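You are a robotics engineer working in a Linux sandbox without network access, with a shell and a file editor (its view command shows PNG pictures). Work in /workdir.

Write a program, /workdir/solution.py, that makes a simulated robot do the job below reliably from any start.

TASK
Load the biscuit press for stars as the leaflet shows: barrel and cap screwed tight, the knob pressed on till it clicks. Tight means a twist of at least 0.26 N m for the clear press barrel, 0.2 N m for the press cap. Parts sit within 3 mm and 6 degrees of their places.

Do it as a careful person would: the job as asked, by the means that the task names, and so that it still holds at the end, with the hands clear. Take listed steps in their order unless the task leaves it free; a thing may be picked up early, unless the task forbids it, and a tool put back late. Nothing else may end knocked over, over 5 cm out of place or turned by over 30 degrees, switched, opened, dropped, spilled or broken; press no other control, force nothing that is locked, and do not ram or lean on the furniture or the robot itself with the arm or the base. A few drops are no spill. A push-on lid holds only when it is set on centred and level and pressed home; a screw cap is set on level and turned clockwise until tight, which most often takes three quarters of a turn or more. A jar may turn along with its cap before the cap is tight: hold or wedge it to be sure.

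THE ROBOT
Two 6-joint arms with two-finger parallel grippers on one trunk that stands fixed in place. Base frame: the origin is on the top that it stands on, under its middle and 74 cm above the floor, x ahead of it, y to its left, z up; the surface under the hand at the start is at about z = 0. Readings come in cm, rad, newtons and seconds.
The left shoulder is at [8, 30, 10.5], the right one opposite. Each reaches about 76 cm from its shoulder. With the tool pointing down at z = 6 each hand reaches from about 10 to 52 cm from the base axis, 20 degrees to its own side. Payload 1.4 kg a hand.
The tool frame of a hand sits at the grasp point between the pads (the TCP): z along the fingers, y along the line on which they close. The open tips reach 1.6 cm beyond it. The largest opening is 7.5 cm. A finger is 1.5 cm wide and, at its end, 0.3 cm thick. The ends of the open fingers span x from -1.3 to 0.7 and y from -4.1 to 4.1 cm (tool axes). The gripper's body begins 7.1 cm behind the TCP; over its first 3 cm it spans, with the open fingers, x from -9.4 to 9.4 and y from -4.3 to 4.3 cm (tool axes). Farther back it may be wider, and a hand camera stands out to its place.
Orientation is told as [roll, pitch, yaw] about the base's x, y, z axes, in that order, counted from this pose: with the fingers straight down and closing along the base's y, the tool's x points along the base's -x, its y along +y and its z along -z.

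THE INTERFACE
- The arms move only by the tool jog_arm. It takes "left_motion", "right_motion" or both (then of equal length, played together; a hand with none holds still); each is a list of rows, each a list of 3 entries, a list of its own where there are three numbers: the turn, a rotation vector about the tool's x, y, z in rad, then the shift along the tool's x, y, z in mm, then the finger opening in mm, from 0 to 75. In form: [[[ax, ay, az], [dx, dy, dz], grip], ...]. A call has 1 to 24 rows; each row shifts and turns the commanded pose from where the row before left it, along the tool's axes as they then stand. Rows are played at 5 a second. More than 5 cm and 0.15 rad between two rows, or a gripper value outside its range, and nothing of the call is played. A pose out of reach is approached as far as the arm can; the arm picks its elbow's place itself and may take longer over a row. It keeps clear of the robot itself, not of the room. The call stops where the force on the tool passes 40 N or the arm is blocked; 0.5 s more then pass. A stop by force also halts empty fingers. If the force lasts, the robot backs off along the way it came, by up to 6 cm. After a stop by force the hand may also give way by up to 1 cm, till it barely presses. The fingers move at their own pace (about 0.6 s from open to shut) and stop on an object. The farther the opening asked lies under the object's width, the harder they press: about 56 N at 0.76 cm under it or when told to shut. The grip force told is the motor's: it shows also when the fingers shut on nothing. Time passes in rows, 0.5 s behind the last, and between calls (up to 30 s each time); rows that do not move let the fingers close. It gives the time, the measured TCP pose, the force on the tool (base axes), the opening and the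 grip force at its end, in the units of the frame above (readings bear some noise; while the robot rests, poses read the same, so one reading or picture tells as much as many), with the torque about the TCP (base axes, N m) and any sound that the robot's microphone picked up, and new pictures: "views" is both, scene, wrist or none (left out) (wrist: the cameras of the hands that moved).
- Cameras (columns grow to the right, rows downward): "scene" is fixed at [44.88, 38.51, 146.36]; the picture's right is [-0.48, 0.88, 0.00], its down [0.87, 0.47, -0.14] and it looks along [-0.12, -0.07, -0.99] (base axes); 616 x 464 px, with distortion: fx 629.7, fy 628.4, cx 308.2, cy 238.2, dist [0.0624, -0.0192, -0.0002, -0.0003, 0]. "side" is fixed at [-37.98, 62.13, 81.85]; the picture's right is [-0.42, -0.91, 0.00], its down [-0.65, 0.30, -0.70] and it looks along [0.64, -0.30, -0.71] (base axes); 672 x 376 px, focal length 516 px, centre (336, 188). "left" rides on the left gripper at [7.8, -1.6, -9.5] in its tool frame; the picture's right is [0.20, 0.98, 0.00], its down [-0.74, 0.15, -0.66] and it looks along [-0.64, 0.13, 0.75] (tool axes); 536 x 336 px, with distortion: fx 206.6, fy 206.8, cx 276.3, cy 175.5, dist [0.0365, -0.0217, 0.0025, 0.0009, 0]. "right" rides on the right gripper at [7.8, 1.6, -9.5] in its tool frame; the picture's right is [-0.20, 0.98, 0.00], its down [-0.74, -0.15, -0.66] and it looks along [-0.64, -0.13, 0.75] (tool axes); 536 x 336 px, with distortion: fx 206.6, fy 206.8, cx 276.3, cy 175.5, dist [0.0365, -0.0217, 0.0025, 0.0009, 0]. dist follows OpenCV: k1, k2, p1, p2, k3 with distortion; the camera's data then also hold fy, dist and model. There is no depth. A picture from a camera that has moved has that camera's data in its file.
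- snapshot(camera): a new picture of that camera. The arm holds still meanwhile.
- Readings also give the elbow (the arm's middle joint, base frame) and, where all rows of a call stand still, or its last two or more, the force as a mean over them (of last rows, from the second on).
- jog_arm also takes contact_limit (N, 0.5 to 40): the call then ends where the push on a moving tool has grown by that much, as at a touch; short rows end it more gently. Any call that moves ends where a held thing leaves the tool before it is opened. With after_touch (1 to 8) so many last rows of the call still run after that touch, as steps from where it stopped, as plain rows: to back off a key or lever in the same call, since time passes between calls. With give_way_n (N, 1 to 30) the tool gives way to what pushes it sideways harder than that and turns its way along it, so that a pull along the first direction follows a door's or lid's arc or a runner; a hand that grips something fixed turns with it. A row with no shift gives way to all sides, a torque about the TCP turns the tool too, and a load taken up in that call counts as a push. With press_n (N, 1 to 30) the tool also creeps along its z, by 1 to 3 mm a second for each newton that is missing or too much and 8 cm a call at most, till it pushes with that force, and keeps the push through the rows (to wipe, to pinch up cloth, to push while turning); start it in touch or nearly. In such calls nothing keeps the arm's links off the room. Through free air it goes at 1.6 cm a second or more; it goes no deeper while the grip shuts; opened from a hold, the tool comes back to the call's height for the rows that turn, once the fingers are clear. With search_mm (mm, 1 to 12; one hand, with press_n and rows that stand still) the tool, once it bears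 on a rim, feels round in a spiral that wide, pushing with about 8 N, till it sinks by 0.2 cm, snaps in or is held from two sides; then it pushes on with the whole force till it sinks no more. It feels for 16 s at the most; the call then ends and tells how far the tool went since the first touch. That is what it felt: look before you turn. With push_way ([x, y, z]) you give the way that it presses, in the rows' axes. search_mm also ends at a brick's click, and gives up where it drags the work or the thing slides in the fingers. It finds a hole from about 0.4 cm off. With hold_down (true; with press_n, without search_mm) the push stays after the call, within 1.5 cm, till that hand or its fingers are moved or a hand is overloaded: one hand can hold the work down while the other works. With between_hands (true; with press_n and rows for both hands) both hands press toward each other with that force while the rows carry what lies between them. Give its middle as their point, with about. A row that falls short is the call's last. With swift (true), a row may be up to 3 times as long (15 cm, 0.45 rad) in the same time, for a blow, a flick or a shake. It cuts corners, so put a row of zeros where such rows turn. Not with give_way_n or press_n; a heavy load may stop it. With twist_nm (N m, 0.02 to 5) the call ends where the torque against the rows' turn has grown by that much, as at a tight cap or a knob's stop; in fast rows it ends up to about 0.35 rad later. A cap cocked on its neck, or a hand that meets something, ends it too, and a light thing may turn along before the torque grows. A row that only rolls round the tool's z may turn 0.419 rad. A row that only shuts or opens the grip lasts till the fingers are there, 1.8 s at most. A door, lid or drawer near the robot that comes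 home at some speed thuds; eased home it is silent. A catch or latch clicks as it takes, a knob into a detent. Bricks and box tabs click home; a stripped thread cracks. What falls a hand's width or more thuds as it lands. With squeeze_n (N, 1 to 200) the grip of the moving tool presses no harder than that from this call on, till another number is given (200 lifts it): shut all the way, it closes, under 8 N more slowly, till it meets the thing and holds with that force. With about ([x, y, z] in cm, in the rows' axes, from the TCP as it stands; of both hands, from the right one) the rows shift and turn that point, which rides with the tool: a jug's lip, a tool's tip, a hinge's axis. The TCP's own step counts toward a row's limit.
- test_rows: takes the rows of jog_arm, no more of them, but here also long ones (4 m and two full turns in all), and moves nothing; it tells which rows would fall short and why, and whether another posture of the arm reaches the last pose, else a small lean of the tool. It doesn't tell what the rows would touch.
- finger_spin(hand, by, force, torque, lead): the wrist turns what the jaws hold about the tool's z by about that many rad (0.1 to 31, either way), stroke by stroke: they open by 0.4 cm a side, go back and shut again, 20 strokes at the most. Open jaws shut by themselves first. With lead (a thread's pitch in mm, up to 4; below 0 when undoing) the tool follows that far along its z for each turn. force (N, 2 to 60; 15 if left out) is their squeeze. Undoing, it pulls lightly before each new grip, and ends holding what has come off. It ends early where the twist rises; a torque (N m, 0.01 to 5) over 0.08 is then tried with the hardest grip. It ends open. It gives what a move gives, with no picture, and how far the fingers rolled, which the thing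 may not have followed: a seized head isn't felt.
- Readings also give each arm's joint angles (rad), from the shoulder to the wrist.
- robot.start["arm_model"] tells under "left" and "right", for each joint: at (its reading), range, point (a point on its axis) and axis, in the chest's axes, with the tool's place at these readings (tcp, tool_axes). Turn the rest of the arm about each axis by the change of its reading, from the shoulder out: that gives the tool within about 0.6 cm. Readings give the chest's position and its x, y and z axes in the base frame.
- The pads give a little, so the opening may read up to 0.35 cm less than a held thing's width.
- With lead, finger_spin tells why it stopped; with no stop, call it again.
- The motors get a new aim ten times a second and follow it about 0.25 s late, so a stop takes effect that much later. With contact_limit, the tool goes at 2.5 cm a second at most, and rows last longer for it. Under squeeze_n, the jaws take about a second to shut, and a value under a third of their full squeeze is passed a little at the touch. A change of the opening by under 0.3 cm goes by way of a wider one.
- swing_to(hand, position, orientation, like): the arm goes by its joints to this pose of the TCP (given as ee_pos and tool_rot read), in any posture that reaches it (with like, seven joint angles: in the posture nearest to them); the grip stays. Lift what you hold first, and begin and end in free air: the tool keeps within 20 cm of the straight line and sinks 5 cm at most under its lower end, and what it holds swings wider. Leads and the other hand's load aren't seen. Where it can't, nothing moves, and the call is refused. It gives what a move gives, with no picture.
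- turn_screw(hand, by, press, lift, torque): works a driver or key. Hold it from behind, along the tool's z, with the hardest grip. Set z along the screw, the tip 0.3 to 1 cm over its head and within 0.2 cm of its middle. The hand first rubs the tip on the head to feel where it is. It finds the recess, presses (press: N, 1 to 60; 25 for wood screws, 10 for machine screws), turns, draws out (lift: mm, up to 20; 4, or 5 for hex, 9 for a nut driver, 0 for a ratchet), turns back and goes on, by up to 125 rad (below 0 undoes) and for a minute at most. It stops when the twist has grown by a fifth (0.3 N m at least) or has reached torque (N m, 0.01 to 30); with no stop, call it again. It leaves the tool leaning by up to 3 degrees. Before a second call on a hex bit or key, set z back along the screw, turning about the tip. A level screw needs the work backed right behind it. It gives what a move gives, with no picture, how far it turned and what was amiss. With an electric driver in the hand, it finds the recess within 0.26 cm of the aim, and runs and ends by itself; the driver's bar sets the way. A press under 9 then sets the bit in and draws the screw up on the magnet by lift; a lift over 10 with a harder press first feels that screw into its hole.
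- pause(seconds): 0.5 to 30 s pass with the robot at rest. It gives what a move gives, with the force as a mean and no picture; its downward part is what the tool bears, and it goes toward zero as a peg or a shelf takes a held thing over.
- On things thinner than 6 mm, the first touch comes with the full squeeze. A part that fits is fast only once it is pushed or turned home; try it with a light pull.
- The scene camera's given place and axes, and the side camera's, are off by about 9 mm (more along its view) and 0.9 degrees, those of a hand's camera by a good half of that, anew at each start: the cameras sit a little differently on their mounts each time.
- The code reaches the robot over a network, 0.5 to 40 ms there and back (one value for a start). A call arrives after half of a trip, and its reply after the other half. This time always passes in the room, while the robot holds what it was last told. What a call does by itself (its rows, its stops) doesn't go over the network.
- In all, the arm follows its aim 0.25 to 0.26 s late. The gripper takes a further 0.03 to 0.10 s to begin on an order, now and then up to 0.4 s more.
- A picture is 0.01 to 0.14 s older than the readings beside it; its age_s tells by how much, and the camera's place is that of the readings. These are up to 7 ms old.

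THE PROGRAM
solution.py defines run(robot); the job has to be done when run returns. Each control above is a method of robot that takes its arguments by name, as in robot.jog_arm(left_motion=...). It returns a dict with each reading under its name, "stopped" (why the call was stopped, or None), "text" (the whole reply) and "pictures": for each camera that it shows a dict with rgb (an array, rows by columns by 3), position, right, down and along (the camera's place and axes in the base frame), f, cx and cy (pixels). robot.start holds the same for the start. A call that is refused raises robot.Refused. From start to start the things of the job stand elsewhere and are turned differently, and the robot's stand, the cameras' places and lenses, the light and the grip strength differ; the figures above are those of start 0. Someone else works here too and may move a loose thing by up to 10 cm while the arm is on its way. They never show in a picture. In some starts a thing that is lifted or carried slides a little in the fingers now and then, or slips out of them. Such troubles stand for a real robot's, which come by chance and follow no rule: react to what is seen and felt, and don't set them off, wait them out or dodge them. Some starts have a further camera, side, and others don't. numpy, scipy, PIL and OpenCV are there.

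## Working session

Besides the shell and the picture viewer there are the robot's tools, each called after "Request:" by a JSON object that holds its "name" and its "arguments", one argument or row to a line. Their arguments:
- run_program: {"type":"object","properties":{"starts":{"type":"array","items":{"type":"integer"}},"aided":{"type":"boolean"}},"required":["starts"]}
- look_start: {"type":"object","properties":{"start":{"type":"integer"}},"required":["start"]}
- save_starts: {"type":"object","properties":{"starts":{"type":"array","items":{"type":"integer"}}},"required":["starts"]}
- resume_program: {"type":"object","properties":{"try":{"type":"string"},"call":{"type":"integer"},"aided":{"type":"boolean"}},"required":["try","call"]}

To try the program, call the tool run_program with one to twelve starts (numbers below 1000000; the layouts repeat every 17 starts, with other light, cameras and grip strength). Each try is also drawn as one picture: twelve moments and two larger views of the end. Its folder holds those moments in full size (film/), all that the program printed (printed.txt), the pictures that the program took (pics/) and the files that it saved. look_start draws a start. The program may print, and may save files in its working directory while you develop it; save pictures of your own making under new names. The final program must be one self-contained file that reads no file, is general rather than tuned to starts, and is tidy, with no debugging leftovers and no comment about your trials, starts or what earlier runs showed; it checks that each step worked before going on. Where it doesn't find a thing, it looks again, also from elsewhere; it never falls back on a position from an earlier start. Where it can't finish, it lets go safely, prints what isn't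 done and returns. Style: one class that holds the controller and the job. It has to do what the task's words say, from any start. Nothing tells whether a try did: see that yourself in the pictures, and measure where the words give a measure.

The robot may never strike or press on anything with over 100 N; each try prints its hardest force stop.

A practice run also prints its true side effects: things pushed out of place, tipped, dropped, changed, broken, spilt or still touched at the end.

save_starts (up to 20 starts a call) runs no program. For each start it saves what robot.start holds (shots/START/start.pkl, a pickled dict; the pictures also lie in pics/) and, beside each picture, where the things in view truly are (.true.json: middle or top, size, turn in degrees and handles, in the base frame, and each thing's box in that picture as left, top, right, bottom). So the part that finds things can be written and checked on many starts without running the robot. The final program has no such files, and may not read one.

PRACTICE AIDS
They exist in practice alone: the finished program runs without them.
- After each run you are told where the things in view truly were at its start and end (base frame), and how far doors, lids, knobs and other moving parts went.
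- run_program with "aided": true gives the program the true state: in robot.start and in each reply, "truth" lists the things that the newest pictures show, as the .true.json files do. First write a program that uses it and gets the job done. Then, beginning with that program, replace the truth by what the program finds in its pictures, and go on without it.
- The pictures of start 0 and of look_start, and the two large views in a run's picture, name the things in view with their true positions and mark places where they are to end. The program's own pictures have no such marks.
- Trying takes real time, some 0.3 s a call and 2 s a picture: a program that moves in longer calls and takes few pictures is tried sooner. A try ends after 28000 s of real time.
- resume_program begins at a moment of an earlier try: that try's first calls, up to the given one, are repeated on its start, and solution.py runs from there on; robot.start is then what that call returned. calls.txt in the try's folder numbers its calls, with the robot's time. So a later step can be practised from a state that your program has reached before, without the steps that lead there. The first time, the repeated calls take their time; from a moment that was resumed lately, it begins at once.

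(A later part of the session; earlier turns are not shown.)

```bash
cd /workdir; cat src/d_skills.py
```

```text
    # ------------------------------------------------------------------ looking for things

    def viewpoint(self, radius, bearing, tilt, roll):
        """Poses of the tool on the table, by distance and bearing from the arm's base, outward tilt and roll in degrees."""
        bearing, tilt, roll = (turn(np.multiply.outer(angle, axis * DEG)) for angle, axis in ((bearing, Z), (tilt, -Y), (roll, Z)))
        return pose(self.base, bearing) @ pose(np.multiply.outer(radius, X), tilt @ DOWN @ roll)

    def survey(self):
        """Look at the whole table from above everything on it, and find the parts, the leaflet and the rest."""
        self.look(self.robot.start)
        views = [self.view]
        self.glide(pose(Z * 3.5) @ self.tool(), pace=2)
        for radius, bearing, tilt, roll in SURVEY:
            goal = pose(Z * 16.3) @ self.viewpoint(radius, bearing, tilt, roll)
            self.play(np.linspace(self.joints, self.reach(goal)[0], 3)[1:], 4.5, look=True)
            views.append(self.view)
        self.surveying = False
        # The plainest parts come first, as each find makes the arm's pose surer for the next.
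        for name in ('clover disc', 'ribbon disc', 'ring', 'star disc', 'foot', 'cap', 'dough', 'knob', 'barrel',
                     'sleeve', 'plunger'):
            self.believe(self.parts[name], self.search(self.parts[name], views), SURE)
            if name == 'foot':
                self.find_leaflet(views)
        for name in GRIPS:
            if self.parts[name].rest is None:
                self.locate(self.parts[name], views)
        self.find_rest()

    def believe(self, part, find, least):
        self.note(f'find {part.name} {find.score:.2f} {getattr(find, "place", "")}')
        if find.score > least:
            self.state, self.covariance, part.rest, part.parent = find.belief
        return find.score > least

    def inspect(self, spot, floor):
        """Two views of a spot from different sides, with the hand and its load above a height."""
        spot, load, free = spot * [1, 1, 0] + 2 * Z, self.load(), np.uint8(self.view.free)
        radius, swing, tilt, roll = np.mgrid[14:52:6, -45:46:15, 7:40:8, -90:91:30].reshape(4, -1)
        goals = self.viewpoint(radius, np.arctan2(*(spot - self.base)[1::-1]) / DEG + swing, tilt, roll)
        goals[:, 2, 3] = floor - apply(goals, TIPS if load is None else np.vstack([TIPS, load]))[..., 2].min(1)
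        if self.held:
            cv2.fillConvexPoly(free, cv2.convexHull(np.int32(self.project(apply(inverse(self.mount), load)))), 0)
        seen = apply(inverse(goals @ self.mount), spot[None])[:, 0]
        field = sample(cv2.distanceTransform(free, cv2.DIST_L2, 3), self.project(seen))[:, 0] * seen[:, 2] / self.focal[0]
        joints, merit = self.rate(goals, 0.5, load=load)
        merit = np.where(field > 3, merit + 0.3 * np.minimum(field, 12) - 0.15 * norm(seen), -np.inf)
        ways, views = unit((goals @ self.mount)[:, :3, 3] - spot), []
        for _ in range(2):
            if index := self.best(joints, merit):
                self.travel(joints[index])
                views.append(self.view)
                merit = merit - 3 * np.exp(-(norm(ways - ways[index]) / 0.4) ** 2)
        return views

    def locate(self, part, views=()):
        """Find a part in some views, or else in new ones from place after place, near its last one first."""
        last = self.base + 30 * X if part.rest is None else self.middle(part)
        floor = 2 + max([12] + [SEATS.get(member.name, 0) + member.height for member in self.members(part) if member is not part])
        spots = self.base + revolve(np.array([[20], [36], [54]]), 0, np.arange(-130, 30, 30) * DEG).reshape(-1, 3)
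        spots = [spot for spot in spots[np.argsort(norm(spots - last))] if spot[1] > -2]
        for spot in [None] * bool(views) + [last] + spots:
            views = views if spot is None else self.inspect(spot, floor)
            find = self.search(part, views, *(() if spot is None else (spot, 25)))
            if self.believe(part, find, SURE):
                return views
            if find.score > SEEN:
                views = self.inspect(find.place, floor)
                if self.believe(part, self.search(part, views, find.place, 5), (SEEN + SURE) / 2):
                    return views
        raise Missing(f'the {part.name} is nowhere to be seen')

    def expect(self, part, in_view=False):
        """Make sure that the last picture shows a part, or one that it moves with, where it is thought to be."""
        part = self.root(part)
        for second in (False, True):
            scores = [self.view.shown[member.name] for member in self.members(part) if member.name in self.view.shown]
            if max(scores, default=0 if in_view else 1) > SEEN:
                return
            self.note(f'NOT SEEN {part.name} {self.view.shown}')
            if not second:
                self.doubt(part, 2 * self.jump(part))
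                self.look()
        raise Failed(f'the {part.name} is not where it was')

    # ------------------------------------------------------------------ picking and putting down

    def handle(self, part):
        """Height, width, squeeze and tilts for gripping a part. The press is gripped by what is screwed on last."""
        for other in self.members(part)[::-1]:
            if other is not part and other.turns > 1:
                height, width, squeeze, tilts = GRIPS[other.name]
                return SEATS[other.name] + height, width, squeeze, tilts + (30, 36)
        return GRIPS[part.name]

    def mounted(self):
        return [part.name for part in self.members(self.parts['foot'])]

    @staticmethod
    def grips(height, tilts):
        """Poses of the tool in a part's frame, heading along its x."""
        return pose(Z * height, turn(-Y * np.reshape(tilts, (-1, 1)) * DEG) @ DOWN) @ pose(-PAD)

    def rate(self, goals, rise, **clearance):
        """Joint angles for poses of the tool, and their merit, given that the tool comes down by `rise`."""
        joints, room = self.solve(goals)
        merit, usable = np.full(room.shape, -np.inf), room > 0.03
        if usable.any():
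            low = joints[usable]
            high, high_room = self.solve(pose(Z * rise) @ goals[usable], low)
            gap = self.clearance(np.stack([low, (low + high) / 2, high]), **clearance).min(0)
            posture = 0.5 * np.abs(low[:, 5]) + 1.5 * np.abs(low[:, 4] - np.pi / 2)
            spare = np.minimum(np.minimum(room[usable], high_room), 0.1)
            merit[usable] = np.where((gap > 0.2) & (spare > 0), 2 * np.sqrt(np.clip(gap, 0, 3)) - posture + 8 * spare, -np.inf)
        return joints, merit

    def best(self, joints, merit):
        """The index of the best joint angles that the robot itself also finds possible."""
        for flat in np.argsort(-merit, axis=None)[:25]:
            index = np.unravel_index(flat, merit.shape)
            if np.isfinite(merit[index]) and self.allowed(joints[index]):
                return index
        return None

    def allowed(self, joints):
        up, down = self.column(self.joints)[0][-1], self.column(joints)[0][-1]
        poses = self.reading(np.vstack([self.aim, np.linspace(up, down, 5), (down + joints) / 2, joints]))
        steps = change(np.eye(4), inverse(poses[:-1]) @ poses[1:])
        text = self.robot.test_rows(left_motion=[[step[3:].tolist(), (step[:3] * 10).tolist(), 10 * self.opening]
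                                                 for step in steps])['text']
        self.tested(text)
        return f'row {len(steps)}' not in text

    def wide(self, part):
        return min(self.handle(part)[1] + 2.8, 7.5)

    def plan_pick(self, part, tilts, place=None):
        """The best way to take a part, and to bring it upright to a place: the turn about its axis, and the grip."""
        placed = self.where(part)
        lean = np.arctan2(placed[2, 1], placed[2, 0])
        spins, grips = pose(axes=turn((lean + HEADINGS)[:, None] * Z)), self.grips(self.handle(part)[0], tilts)
        goals = placed @ spins[:, None] @ grips
        joints, merit = self.rate(goals, 1.5, opening=self.wide(part), straddled=part)
        merit = np.where(np.abs(goals[..., 2, 1]) < 0.1, merit - 0.03 * np.abs(np.subtract(tilts, tilts[0])), -np.inf)
        if place is not None:
            there = pose(place, turn(HEADINGS[:, None, None] * Z)) @ grips
            skip = [part.name] + self.mounted() * int(place[2] > 1 or part.name == 'foot')
            merit = merit + self.rate(there, 2.5, opening=self.wide(part), skip=skip, straddled=part)[1].max(0)
        index = self.best(joints, merit)
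        return index and (spins[index[0]], grips[index[1]])

    def reach_for(self, part, spin, grip):
        """Bring the open fingers round a part, watching it on the way."""
        def goal(rise=0.0):
            tool = self.where(part) @ spin @ grip
            return pose(Z * (rise + max(0, 0.05 - apply(tool, TIPS)[:, 2].min()))) @ tool

        over, planned = self.hull(self.root(part))[:, 2].max() - apply(goal(), TIPS)[:, 2].min(), self.middle(part)
        self.opening = self.wide(part)
        self.doubt(self.root(part), 0.6 * self.jump(self.root(part)))
        self.travel(self.reach(goal(over + 2))[0])
        self.expect(part)
        if norm(self.middle(part) - planned) > 2:
            raise Failed(f'the {part.name} has been moved')
        self.glide(goal(over + 0.4), look=True)
        self.expect(part)
        self.settle(PAD, apply(goal(over + 0.4), PAD[None])[0], fine=0.005)
        self.glide(goal(), look=True)
        self.expect(part, in_view=True)
        self.settle(PAD, apply(goal(), PAD[None])[0], fine=0.0025 if part.height > 1 else 0.0012)

    def shut(self, part):
        _, width, squeeze, _ = self.handle(part)
        self.fingers(0, squeeze_n=squeeze)
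        if abs(self.width - width) > 0.35:
            raise Failed(f'the fingers did not get hold of the {part.name}')

    def shut_on(self, part, spin, grip):
        """Close the fingers. The pads centre the part between them, and leave it where it is otherwise."""
        before = inverse(self.tool()) @ self.where(part) @ spin
        self.shut(part)
        local = inverse(grip)
        shift = (apply(before, grip[None, :3, 3]) - apply(local, grip[None, :3, 3]))[0] * [1, 0, 1]
        self.assume(part, pose(shift) @ local, [0.12, 0.04, 0.1, 1 * DEG, 3 * DEG, 0.5 * DEG], 'hand', PAD)
        self.held, part.width = part, self.width

    def rise(self, height):
        self.glide(pose(Z * height) @ self.tool(), pace=1.5, look=True)

    def pick(self, part, spin, grip):
        self.reach_for(part, spin, grip)
        self.shut_on(part, spin, grip)
        self.rise(2.5)
        self.expect(part)
        self.note('picked')

    def take(self, part, place):
        """Get hold of a part so that it can be brought upright to a place, setting it down on the way if need be."""
        if self.held and (self.held is not part or self.station(place, skip=self.mounted(), straddled=part) is None):
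            self.put(self.free_place(self.held))
        for _ in range(3):
            if self.held:
                return
            spot = self.free_place(part, slack=-1)
            if plan := self.plan_pick(part, self.handle(part)[3], place):
                self.pick(part, *plan)
            elif place[2] > 1 and (plan := self.plan_pick(part, range(0, 80, 5), spot)):
                self.pick(part, *plan)
                self.put(spot)
            elif plan := self.plan_pick(part, range(0, 80, 5), place):
                self.pick(part, *plan)
            elif plan := self.plan_pick(part, (-90, -80, -100)):
                # It lies with its top towards the arm's base: lay it across first.
                self.pick(part, *plan)
                outward = np.arctan2(spot[1] - self.base[1], spot[0] - self.base[0])
                self.put(spot, self.lying(part), outward + np.array([-90, -75, 75, 90]) * DEG)
            else:
                break
        if not self.held:
            raise Failed(f'no room to take the {part.name}')

    def bring(self, place, heading, attitude=np.eye(4)):
        """The tool's pose that sets the held part at a place, upright unless an attitude is given."""
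        return pose(place, turn(np.multiply.outer(heading, Z))) @ attitude @ inverse(self.grasped())

    def station(self, place, attitude=np.eye(4), headings=HEADINGS, **clearance):
        """The best heading for setting the held part at a place."""
        goals = self.bring(place, headings, attitude)
        index = self.best(*self.rate(goals, 1.5, opening=min(self.width + 1.6, 7.5), **clearance))
        return index and headings[index[0]]

    def release(self, local, spread, parent=None):
        part, self.held = self.held, None
        self.assume(part, local, spread, parent, apply(local, Z[None] * part.height / 2)[0])
        self.fingers(self.width + 1.6)

    def put(self, place, attitude=np.eye(4), headings=HEADINGS):
        """Set the held part on the table."""
        part, heading = self.held, self.station(place, attitude, headings, straddled=self.held)
        if heading is None:
            raise Failed(f'no room to set the {part.name} down')
        self.travel(self.reach(self.bring(place + 2 * Z, heading, attitude))[0])
        self.glide(self.bring(place + 0.6 * Z, heading, attitude), look=True)
        self.glide(self.bring(place - 0.25 * Z, heading, attitude), pace=0.4)
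        self.note('put')
        self.release(pose(self.middle(part) * [1, 1, 0], turn(heading * Z)) @ attitude, 0.4 * STANDING)
        self.rise(self.hull(part)[:, 2].max() + 2 - self.tool()[2, 3])
        self.expect(part)

    def free_place(self, part, slack=0.3):
        """A place on the table within easy reach and far from everything else: the part's own if that is nearly as good."""
        places = self.base + revolve(np.arange(21, 33)[:, None], 0, np.arange(-50, 16, 2) * DEG).reshape(-1, 3)
        places = np.vstack([self.middle(part) * [1, 1, 0], places])
        gaps = [self.to_room(places + Z * 0.5) + 1] + [self.to_part(other, places + Z * 0.5) for other in self.known()
                                                      if other.parent is None and other is not part]
        merit = (-np.exp(-(np.array(gaps) - 6) / 3).sum(0) - 0.01 * (norm(places - self.base) - 27) ** 2
                 - 0.5 * np.maximum(places[:, 1] - 32, 0))
        merit[0] += slack
        return places[merit.argmax()]

    # ------------------------------------------------------------------ fitting one part to another

    def creep_over(self, place, point):
        """Creep till the shoulder alone would lower a point of the held part's axis to a place."""
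        for count in range(4):
            if self.settle(apply(self.grasped(), Z[None] * point)[0], place(), height=False) and count:
                break
            self.look()
        self.note('lined')

    def lower(self, place, point):
        turns = self.trim(apply(self.grasped(), Z[None] * point)[0], place)
        self.shift(turns * [0, 1, 0, 0, 0, 0], pace=0.25)

    def hover(self, target, heading, level):
        """Hold the part level a little above the pose in which its lower end is at a level over the target's top."""
        self.glide(self.bring(self.top(target) + (level + 1.1) * Z, heading), look=True)
        self.expect(target, in_view=True)
        self.expect(self.held, in_view=True)
        joints = self.reach(self.bring(self.top(target) + level * Z, heading))[0]
        self.shift(joints - self.joints - [0, 0.45 / (norm(self.top(target)[:2] - self.base[:2]) - 2), 0, 0, 0, 0], pace=1)

    def approach(self, part, target):
        """Fetch a part to just beyond the target's top, where the camera sees them both. Returns its heading."""
        self.take(part, self.top(target))
        heading, planned = self.station(self.top(target), skip=self.mounted()), self.top(target)
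        if heading is None:
            raise Failed(f'no room to fit the {part.name}')
        self.doubt(self.parts['foot'], 0.2 * STANDING)
        self.travel(self.reach(self.bring(planned + revolve(3, 2.5, heading), heading))[0])
        self.note('aside')
        self.expect(target)
        self.expect(part)
        if norm(self.top(target) - planned) > 2:
            raise Failed('the press has been moved')
        return heading

    def depth(self, target):
        """How far the held part's lower end is under the target's top."""
        return self.top(target)[2] - self.where(self.held)[2, 3]

    def insert(self, target, heading, inset, depth):
        """Mate the held part with the target's top. They meet when the part is down by `inset`."""
        for attempt in range(5):
            self.hover(target, heading, -inset)
            self.creep_over(lambda: self.top(target), inset)
            self.lower(self.top(target) - 0.3 * Z, inset)
            self.glide(self.bring(self.top(target) - (inset + depth + 0.5) * Z, heading), pace=0.4, look=True)
            self.note(f'down {self.depth(target):.2f}')
            if self.depth(target) > inset + depth - 0.1:
                return
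        raise Failed(f'the {self.held.name} does not fit on the {target.name}')

    def leave(self):
        """Let the held part go to its seat, and draw back."""
        part, foot = self.held, self.parts['foot']
        self.release(pose(Z * SEATS[part.name]), [0.1, 0.1, 0.15, 2 * DEG, 2 * DEG, 0], 'foot')
        self.doubt(foot, 0.2 * STANDING)
        self.rise(max(self.hull(foot)[:, 2].max() + 2.5 - self.tool()[2, 3], 3))
        self.note('left', part.name)

    def seated(self, part):
        """Whether the last picture shows a part level in its seat."""
        local = inverse(self.where(self.parts['foot'])) @ self.where(part)
        return (self.view.shown.get(part.name, 0) > SURE and local[2, 2] > np.cos(6 * DEG)
                and abs(local[2, 3] - SEATS[part.name]) < 0.3)

    def above_tips(self):
        """How far the held part's lower end is over the fingertips."""
        return self.where(self.held)[2, 3] - apply(self.tool(), TIPS)[:, 2].min()

    def grip_in_place(self, part):
        """Bring the fingers round a part that is on the press already."""
        plan = self.plan_pick(part, GRIPS[part.name][3])
        if not plan:
            raise Failed(f'no room to grip the {part.name}')
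        self.reach_for(part, *plan)
        return plan

    def bear(self, push):
        """Push straight down with so many newtons."""
        self.push, self.bias = push, np.zeros(6)
        self.play([self.joints], pace=0.8)

    # ------------------------------------------------------------------ screwing

    def arc(self, centre, angle):
        """Joint angles that turn the tool about the upright through a point, as far as it can, and how far that is."""
        angles = np.linspace(0, angle, 2 + int(abs(angle) / 0.1))
        goals = pose(centre, turn(angles[:, None] * Z)) @ pose(-centre) @ self.tool()
        path, room = self.solve(goals, self.joints)
        gap = self.clearance(path, skip=self.mounted())
        count = np.cumprod((room > np.clip(room[0] - 0.002, 0, 0.06)) & (gap > min(gap[0] - 0.01, 1)))[1:].sum()
        return path[1:count + 1], abs(angles[count])

    def heading(self):
        return np.arctan2(-self.tool()[1, 0], -self.tool()[0, 0])

    def regrip(self, part):
        """Open the fingers, turn back anticlockwise and grip the part again."""
        height, _, _, tilts = GRIPS[part.name]
        self.fingers(7.5, look=True)
        self.play(self.arc(self.middle(part), 4.2)[0], look=True)
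        self.expect(part)
        goal = pose(self.where(part)[:3, 3], turn(Z * self.heading())) @ self.grips(height, tilts[0])[0]
        self.glide(goal)
        self.settle(PAD, apply(goal, PAD[None])[0], fine=0.003)
        self.shut(part)

    def screw(self, part, turns):
        """Turn the gripped part clockwise, pressing on it so that the foot stays put."""
        for stroke in range(14):
            path, angle = self.arc(apply(self.tool(), PAD[None])[0], -min(2 * np.pi * turns, 4.2))
            self.bear(12)
            self.play(path)
            self.note(f'turned {angle:.1f}')
            self.bear(0)
            turns, part.turns = turns - angle / (2 * np.pi), part.turns + angle / (2 * np.pi)
            self.doubt(self.parts['foot'], 0.4 * STANDING)
            self.assume(part, pose(Z * (SEATS[part.name] + PITCH * max(TURNS - part.turns, 0))), [0.03, 0.03, 0.1, 0, 0, 0], 'foot')
            if turns < 0.02:
                return
            self.regrip(part)
        raise Failed(f'no room to turn the {part.name}')

    def twist(self):
        """The twist on the held press, as the mean of what the two arms feel."""
        placed, felt = self.where(self.held), []
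        for side in ('left', 'right'):
            lever = (self.reply[side + '_ee_pos'] - placed[:3, 3]) / 100
            felt.append(placed[:3, 2] @ (self.reply[side + '_wrist_torque'] + np.cross(lever, self.reply[side + '_ft_force'])))
        return (felt[0] - felt[1]) / 2

    def lift_press(self, part):
        """Lift the press by the gripped part, and see that the foot comes with it."""
        foot = self.parts['foot']
        self.look()
        standing, tilt = self.where(foot), np.arccos(-self.tool()[2, 2]) / DEG
        spin = pose(axes=standing[:3, :3].T @ turn(Z * self.heading()))
        self.shut_on(foot, spin, self.grips(self.handle(foot)[0], tilt)[0])
        self.rise(2.5)
        self.note('lifted', part.name)
        if self.view.shown.get('foot', 1) < SEEN:
            self.assume(part, inverse(self.tool()) @ self.where(part), 0.3 * SLIDING, 'hand', PAD)
            self.assume(foot, standing, 0.3 * STANDING)
            self.held, part.width, part.turns = part, self.width, 0
            raise Failed(f'the thread of the {part.name} has not taken')

    def tighten(self):
        """Twist the held press while the other hand holds its foot. Returns whether it got tight."""
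        foot = self.parts['foot']
        self.travel(self.reach(nudge(np.array(MEETING)) @ pose(axes=turn(-14 * DEG * Z)) @ inverse(self.grasped()))[0])
        self.note('there')
        self.expect(foot)
        self.other.hold(self.where(foot))
        self.play()
        placed, start, zero, twists = self.where(foot), self.tool(), self.twist(), [0, 0]
        for angle in np.arange(0.04, 1.3, 0.04):
            joints, room = self.solve(pose(placed[:3, 3], turn(-angle * placed[:3, 2])) @ pose(-placed[:3, 3]) @ start, self.joints)
            if room < 0.02 or self.play([joints]):
                break
            twists.append(self.twist() - zero)
            if np.mean(twists[-2:]) > TIGHT:
                break
        self.note(f'twists {np.round(twists[2:], 2)}')
        self.other.withdraw()
        self.doubt(foot, SLIDING)
        self.look()
        self.note('twisted')
        return np.mean(twists[-2:]) > TIGHT

    def get_ready(self):
        """For the right arm: rise between wall and leaflet to where it waits."""
        self.look(self.robot.start)
        for joints, pace in zip(RISING, (2, 3, 4.5)):
            if self.play([joints], pace, look=True):
                raise Failed('the right arm was held up')
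        self.surveying = False

    def hold(self, placed):
        """For the right arm: come over the leaflet and grip the foot, which is near a pose."""
        foot = self.parts['foot']
        self.assume(foot, placed, [0.4, 0.4, 0.4, DEG, DEG, DEG])
        self.assume(self.parts['barrel'], pose(Z * SEATS['barrel']), np.zeros(6), 'foot')
        towards = inverse(placed)[:3, :3] @ revolve(1, 0, 75 * DEG)
        grip = pose(axes=turn(Z * np.arctan2(towards[1], towards[0]))) @ self.grips(2.2, 80)[0]

        def goal(short):
            return self.solve(self.where(foot) @ grip @ pose(-short * Z), np.array([1.15, *RISING[-1][1:]]))[0]

        self.retreat = [[goal(9)[0], *RISING[-1][1:]], RISING[-1]]
        self.play([self.retreat[0], goal(9)], 4.5, look=True)
        self.retreat.insert(0, self.joints)
        for short in (7, 4, 0):
            self.expect(foot, in_view=True)
            self.play([goal(short)], 1.5, look=short > 0)
        self.fingers(0, squeeze_n=60)
        self.note('holding')
        if abs(self.width - GRIPS['foot'][1]) > 0.35:
            raise Failed('the right hand did not get hold of the foot')

    def withdraw(self):
        """For the right arm: let go and return to where it waits."""
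        if self.retreat:
            self.fingers(7.5)
            self.play(self.retreat, 3.5)
            self.retreat = []
```

```bash
cd /workdir; cat src/e_job.py; cat tools/shim.py
```

```text
    # ------------------------------------------------------------------ the steps of the leaflet

    def stand_foot(self, foot, slack=0.3):
        """See that the foot stands upright where there is room to work on it."""
        place = self.free_place(foot, slack)
        if self.held is foot or norm(place - self.where(foot)[:3, 3]) > 0.5:
            self.take(foot, place)
            self.put(place)

    def lay_in(self, part):
        """Drop a flat part into the foot, from as low as the fingertips allow."""
        foot = self.parts['foot']
        if part.parent == 'foot':
            self.flatten(part)
        else:
            heading = self.approach(part, foot)
            self.hover(foot, heading, self.above_tips() + 0.22)
            level = self.above_tips() + 0.22
            self.creep_over(lambda: self.top(foot) + level * Z, 0)
            self.lower(self.top(foot) + level * Z, 0)
            self.leave()
        if not self.seated(part):
            raise Failed(f'the {part.name} does not lie flat in the foot')

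    def flatten(self, part):
        """Push a flat part that has caught on the foot's rim inward, with the fingertips just above the rim."""
        foot = self.parts['foot']
        lean, grips = self.where(part)[:3, 2], self.grips(foot.height + 1.1, (0, 8, 16))
        across = np.arctan2(lean[1], lean[0]) + np.array([[-1], [1]]) * np.pi / 2
        spins = pose(axes=self.where(foot)[:3, :3].T @ turn(across * Z))
        index = self.best(*self.rate(self.where(foot) @ spins[:, None] @ grips, 1.5, opening=7.5, straddled=foot))
        if not index:
            raise Failed(f'no room to push the {part.name} in')
        self.reach_for(foot, spins[index[0]], grips[index[1]])
        self.fingers(5.05)
        self.fingers(6.5)
        self.assume(part, pose(Z * SEATS[part.name]), [0.1, 0.1, 0.15, 2 * DEG, 2 * DEG, 0], 'foot')
        self.rise(3)

    def screw_on(self, part):
        """Set a part on its thread, screw it down on the table and tighten it between the hands."""
        foot, rod = self.parts['foot'], self.parts['plunger']
        if part.parent == 'foot':
            self.grip_in_place(part)
            self.shut(part)
        else:
            heading = self.approach(part, rod if part.name == 'cap' else foot)
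            if part.name == 'cap':
                self.insert(rod, heading, 1.4, 0.6)
            self.insert(self.parts['barrel'] if part.name == 'cap' else foot, heading, 0, 0.2 + 0.2 * (part.name == 'cap'))
            self.held, part.turns = None, 0
            self.assume(part, pose(Z * (SEATS[part.name] + TURNS * PITCH)), [0.05, 0.05, 0.1, 0, 0, 0], 'foot')
        self.checkpoint(part.name + '_on')
        self.screw(part, max(TURNS + 0.15 - part.turns, 0.5))
        self.checkpoint(part.name + '_screwed')
        self.lift_press(part)
        tight = self.tighten()
        self.put(self.free_place(foot))
        if not tight:
            raise Failed(f'the {part.name} is not tight')

    def slide_in(self, part):
        """Lower a part into the barrel, or over the rod, as far as the fingers can follow it."""
        if part.parent == 'foot':
            return
        target = self.parts['plunger' if part.name == 'sleeve' else 'barrel']
        heading = self.approach(part, target)
        self.insert(target, heading, 0, 0.6)
        level = SEATS[part.name] + 0.1
        if part.name == 'dough':
            level = max(level, self.top(target)[2] + 0.4 + self.above_tips())
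        self.glide(self.bring(self.top(target) * [1, 1, 0] + level * Z, heading), pace=0.6, look=True)
        self.note('in')
        if self.where(part)[2, 3] > level + 0.8:
            raise Failed(f'the {part.name} is stuck')
        self.leave()

    def press_on(self, knob):
        """Set the knob on the rod and push, harder and harder, till it clicks."""
        rod = self.parts['plunger']
        if knob.parent == 'foot':
            self.shut_on(knob, *self.grip_in_place(knob))
        else:
            self.insert(rod, self.approach(knob, rod), 0, 0.6)
        for push in (8, 14, 20, 26, 32):
            if not self.clicked:
                self.bear(push)
        self.note(f'pushed {self.push} {self.clicked}')
        self.bear(0)
        self.leave()
        if not self.clicked:
            raise Failed('the knob has not clicked')

    # ------------------------------------------------------------------ the job

    def recover(self, part):
        """After a mishap: get the hands free of the press, and see anew where it and the part in work are."""
        foot = self.parts['foot']
        self.other.withdraw()
        if self.push:
            self.bear(0)
        if not self.held:
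            self.fingers(max(self.opening, self.width + 1.6))
        lowest = apply(self.tool(), self.load() if self.held else TIPS)[:, 2].min()
        close = norm((self.tool()[:3, 3] - self.middle(foot))[:2]) < 8 and self.held is not foot
        self.rise(max(max(12, close * self.hull(foot)[:, 2].max()) + 1.5 - lowest, 0.5))
        if self.held is foot:
            return
        views = self.locate(foot, [self.view])
        if self.root(part) not in (foot, self.held) or part.parent == 'foot' and part.height < 1:
            self.locate(part, views)

    def attempt(self, step, part):
        """Carry out a step, trying again after mishaps."""
        self.busy = part
        for tries in range(6):
            try:
                if tries:
                    self.recover(part)
                    self.stand_foot(self.parts['foot'], slack=1.2)
                return step(part)
            except (Failed, self.robot.Refused) as trouble:
                self.note(f'FAILED {trouble}')
                if tries == 5 or isinstance(trouble, Missing):
                    raise Failed(str(trouble)) from trouble

    def stand_back(self):
        """Set down whatever is still held, and take the hands away."""
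        self.push = 0
        self.other.withdraw()
        if self.held:
            self.put(self.free_place(self.held))
        self.fingers(7.5)
        self.rise(3)

    def steps(self):
        return [('foot', self.stand_foot), ('star disc', self.lay_in), ('ring', self.lay_in), ('barrel', self.screw_on),
                ('dough', self.slide_in), ('plunger', self.slide_in), ('cap', self.screw_on), ('sleeve', self.slide_in),
                ('knob', self.press_on)]

    def work(self):
        steps = self.steps()
        try:
            self.survey()
            self.other.get_ready()
            while steps:
                name, step = steps[0]
                self.checkpoint(name)
                self.attempt(step, self.parts[name])
                steps.pop(0)
            print('The press is loaded for stars.')
        except (Failed, self.robot.Refused) as trouble:
            print(f'Stopped because {trouble}. Not done: ' + ', '.join(name for name, _ in steps) + '.')
        try:
            self.stand_back()
        except (Failed, self.robot.Refused) as trouble:
            print(f'Could not stand back because {trouble}.')


def run(robot):
    BiscuitPress(robot).work()


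# ===================================================================== development shim
import pickle, time, traceback
NAMES={'press foot':'foot','star disc':'star disc','sealing ring':'ring','clear press barrel':'barrel','roll of chilled dough':'dough','plunger':'plunger','press cap':'cap','brass stop sleeve':'sleeve','palm knob':'knob','ribbon disc':'ribbon disc','clover disc':'clover disc'}
np.set_printoptions(precision=2,suppress=True,linewidth=200)
class Logged:
    def __init__(s,robot):
        s.r=robot; s.start=robot.start; s.Refused=robot.Refused; s.log=[]; s.truth={}; s.fresh=set(); s.keep('start',{},robot.start); s.n=0
    def keep(s,name,kw,o):
        d=dict(o); d['call']=name; d['kw']=kw; s.log.append(d)
        if o.get('pictures'):
            s.fresh=set()
            for t in o.get('truth') or []: s.truth[NAMES.get(t['name'],t['name'])]=t; s.fresh.add(NAMES.get(t['name'],t['name']))
    def __getattr__(s,name):
        def f(**kw):
            o=getattr(s.r,name)(**kw); s.keep(name,kw,o); s.n+=1; return o
        return f
class Dev(BiscuitPress):
    def __init__(s,robot,side='left'):
        s.seeded=set(); s.watch=['foot']
        if len(robot.start.get('pictures') or {})<3: robot.start=pickle.load(open('/workdir/shots/1/start.pkl','rb'))
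        super().__init__(robot,side)
    def say(s,*a):
        with open('dev.txt','a') as f: print(*[x.replace('np.float64','') if isinstance(x,str) else x for x in a],file=f)
    def tested(s,text):
        if 'every row is in reach' not in text: s.say('   test_rows:',text[:300])
    def look(s,reply=None):
        if SEED and s.side=='left': s.seed()
        super().look(reply); v=s.view
        s.robot.log[-1]['snap']=dict(state=s.state.copy(),parts={p.name:(p.rest,p.parent) for p in s.known()},side=s.side,joints=v.joints,width=v.width,shown=v.shown,matched=[n for n,e in v.shown.items() if e>SEEN])
    def seed(s):
        for n,t in s.robot.truth.items():
            if n in s.seeded: continue
            s.seeded.add(n); c=np.array(t['centre'])
            if n in s.parts and t['tilt']==0: s.assume(s.parts[n],pose([*c[:2],t['foot_top_z'][0]]),0.4*STANDING)
            if n=='disc rest': s.rest=pose([*c[:2],0],turn(Z*t['yaw']*DEG))
            if n=='leaflet': s.leaflet=pose([*c[:2],0],turn(Z*(t['yaw']+180)*DEG))@pose([0,9.65,0],turn(X*35.5*DEG))
    def note(s,tag,*names):
        o=s.reply; r1=lambda v,n=1:'['+' '.join(f'{x:.{n}f}' for x in v)+']'
        if tag.startswith('find'): return s.say(f'[{s.robot.n}] {tag}',s.robot.truth.get(tag[5:].split(' 0.')[0],{}).get('centre'))
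        line=f"[{s.robot.n}] {tag} F={r1(o[s.side+'_ft_force'],0)} w={s.width}"
        ex=[l for l in o['text'].split('\n') if not l.startswith(('left','right','chest','time_s','pictures','truth','stops so far'))]
        if ex: line+=' '+str(ex)
        if s.robot.log[-1].get('pictures') and s.view:
            for n in dict.fromkeys([*names,*([s.held.name] if s.held else []),*getattr(s,'watch',())]):
                p=s.parts[n]
                if n in s.robot.fresh and p.rest is not None:
                    t=s.robot.truth[n]; W=s.where(p); c=apply(W,Z[None]*p.height/2)[0]; sh=s.view.shown.get(n)
                    line+=f" | {n[:4]} {r1(t['centre'])} t{t['tilt']} d{r1(c-t['centre'],2)} t{np.arccos(min(1,W[2,2]))/DEG:.1f}"+(f" ev{sh:.2f}" if sh is not None else '')
        s.say(line+(' R' if s.side=='right' else ''))
    def checkpoint(s,tag):
        f=lambda x:{k:v for k,v in x.__dict__.items() if k not in('robot','view','other')}
        pickle.dump((f(s),f(s.other),s.robot.truth),open(f'ck_{tag.replace(" ","_")}.pkl','wb')); s.say(f'== {tag} after call {s.robot.n} t={s.reply["time_s"]}')
    def restore(s,path):
        d,o,tr=pickle.load(open(path,'rb')); s.__dict__.update(d); s.other.__dict__.update(o); s.robot.truth={**tr,**s.robot.truth}
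def run(robot):
    r=Logged(robot); d=Dev(r)
    try: experiment(d)
    except Exception: d.say(traceback.format_exc()); print(traceback.format_exc()[-300:])
    finally: pickle.dump(r.log,open('log.pkl','wb'))
```

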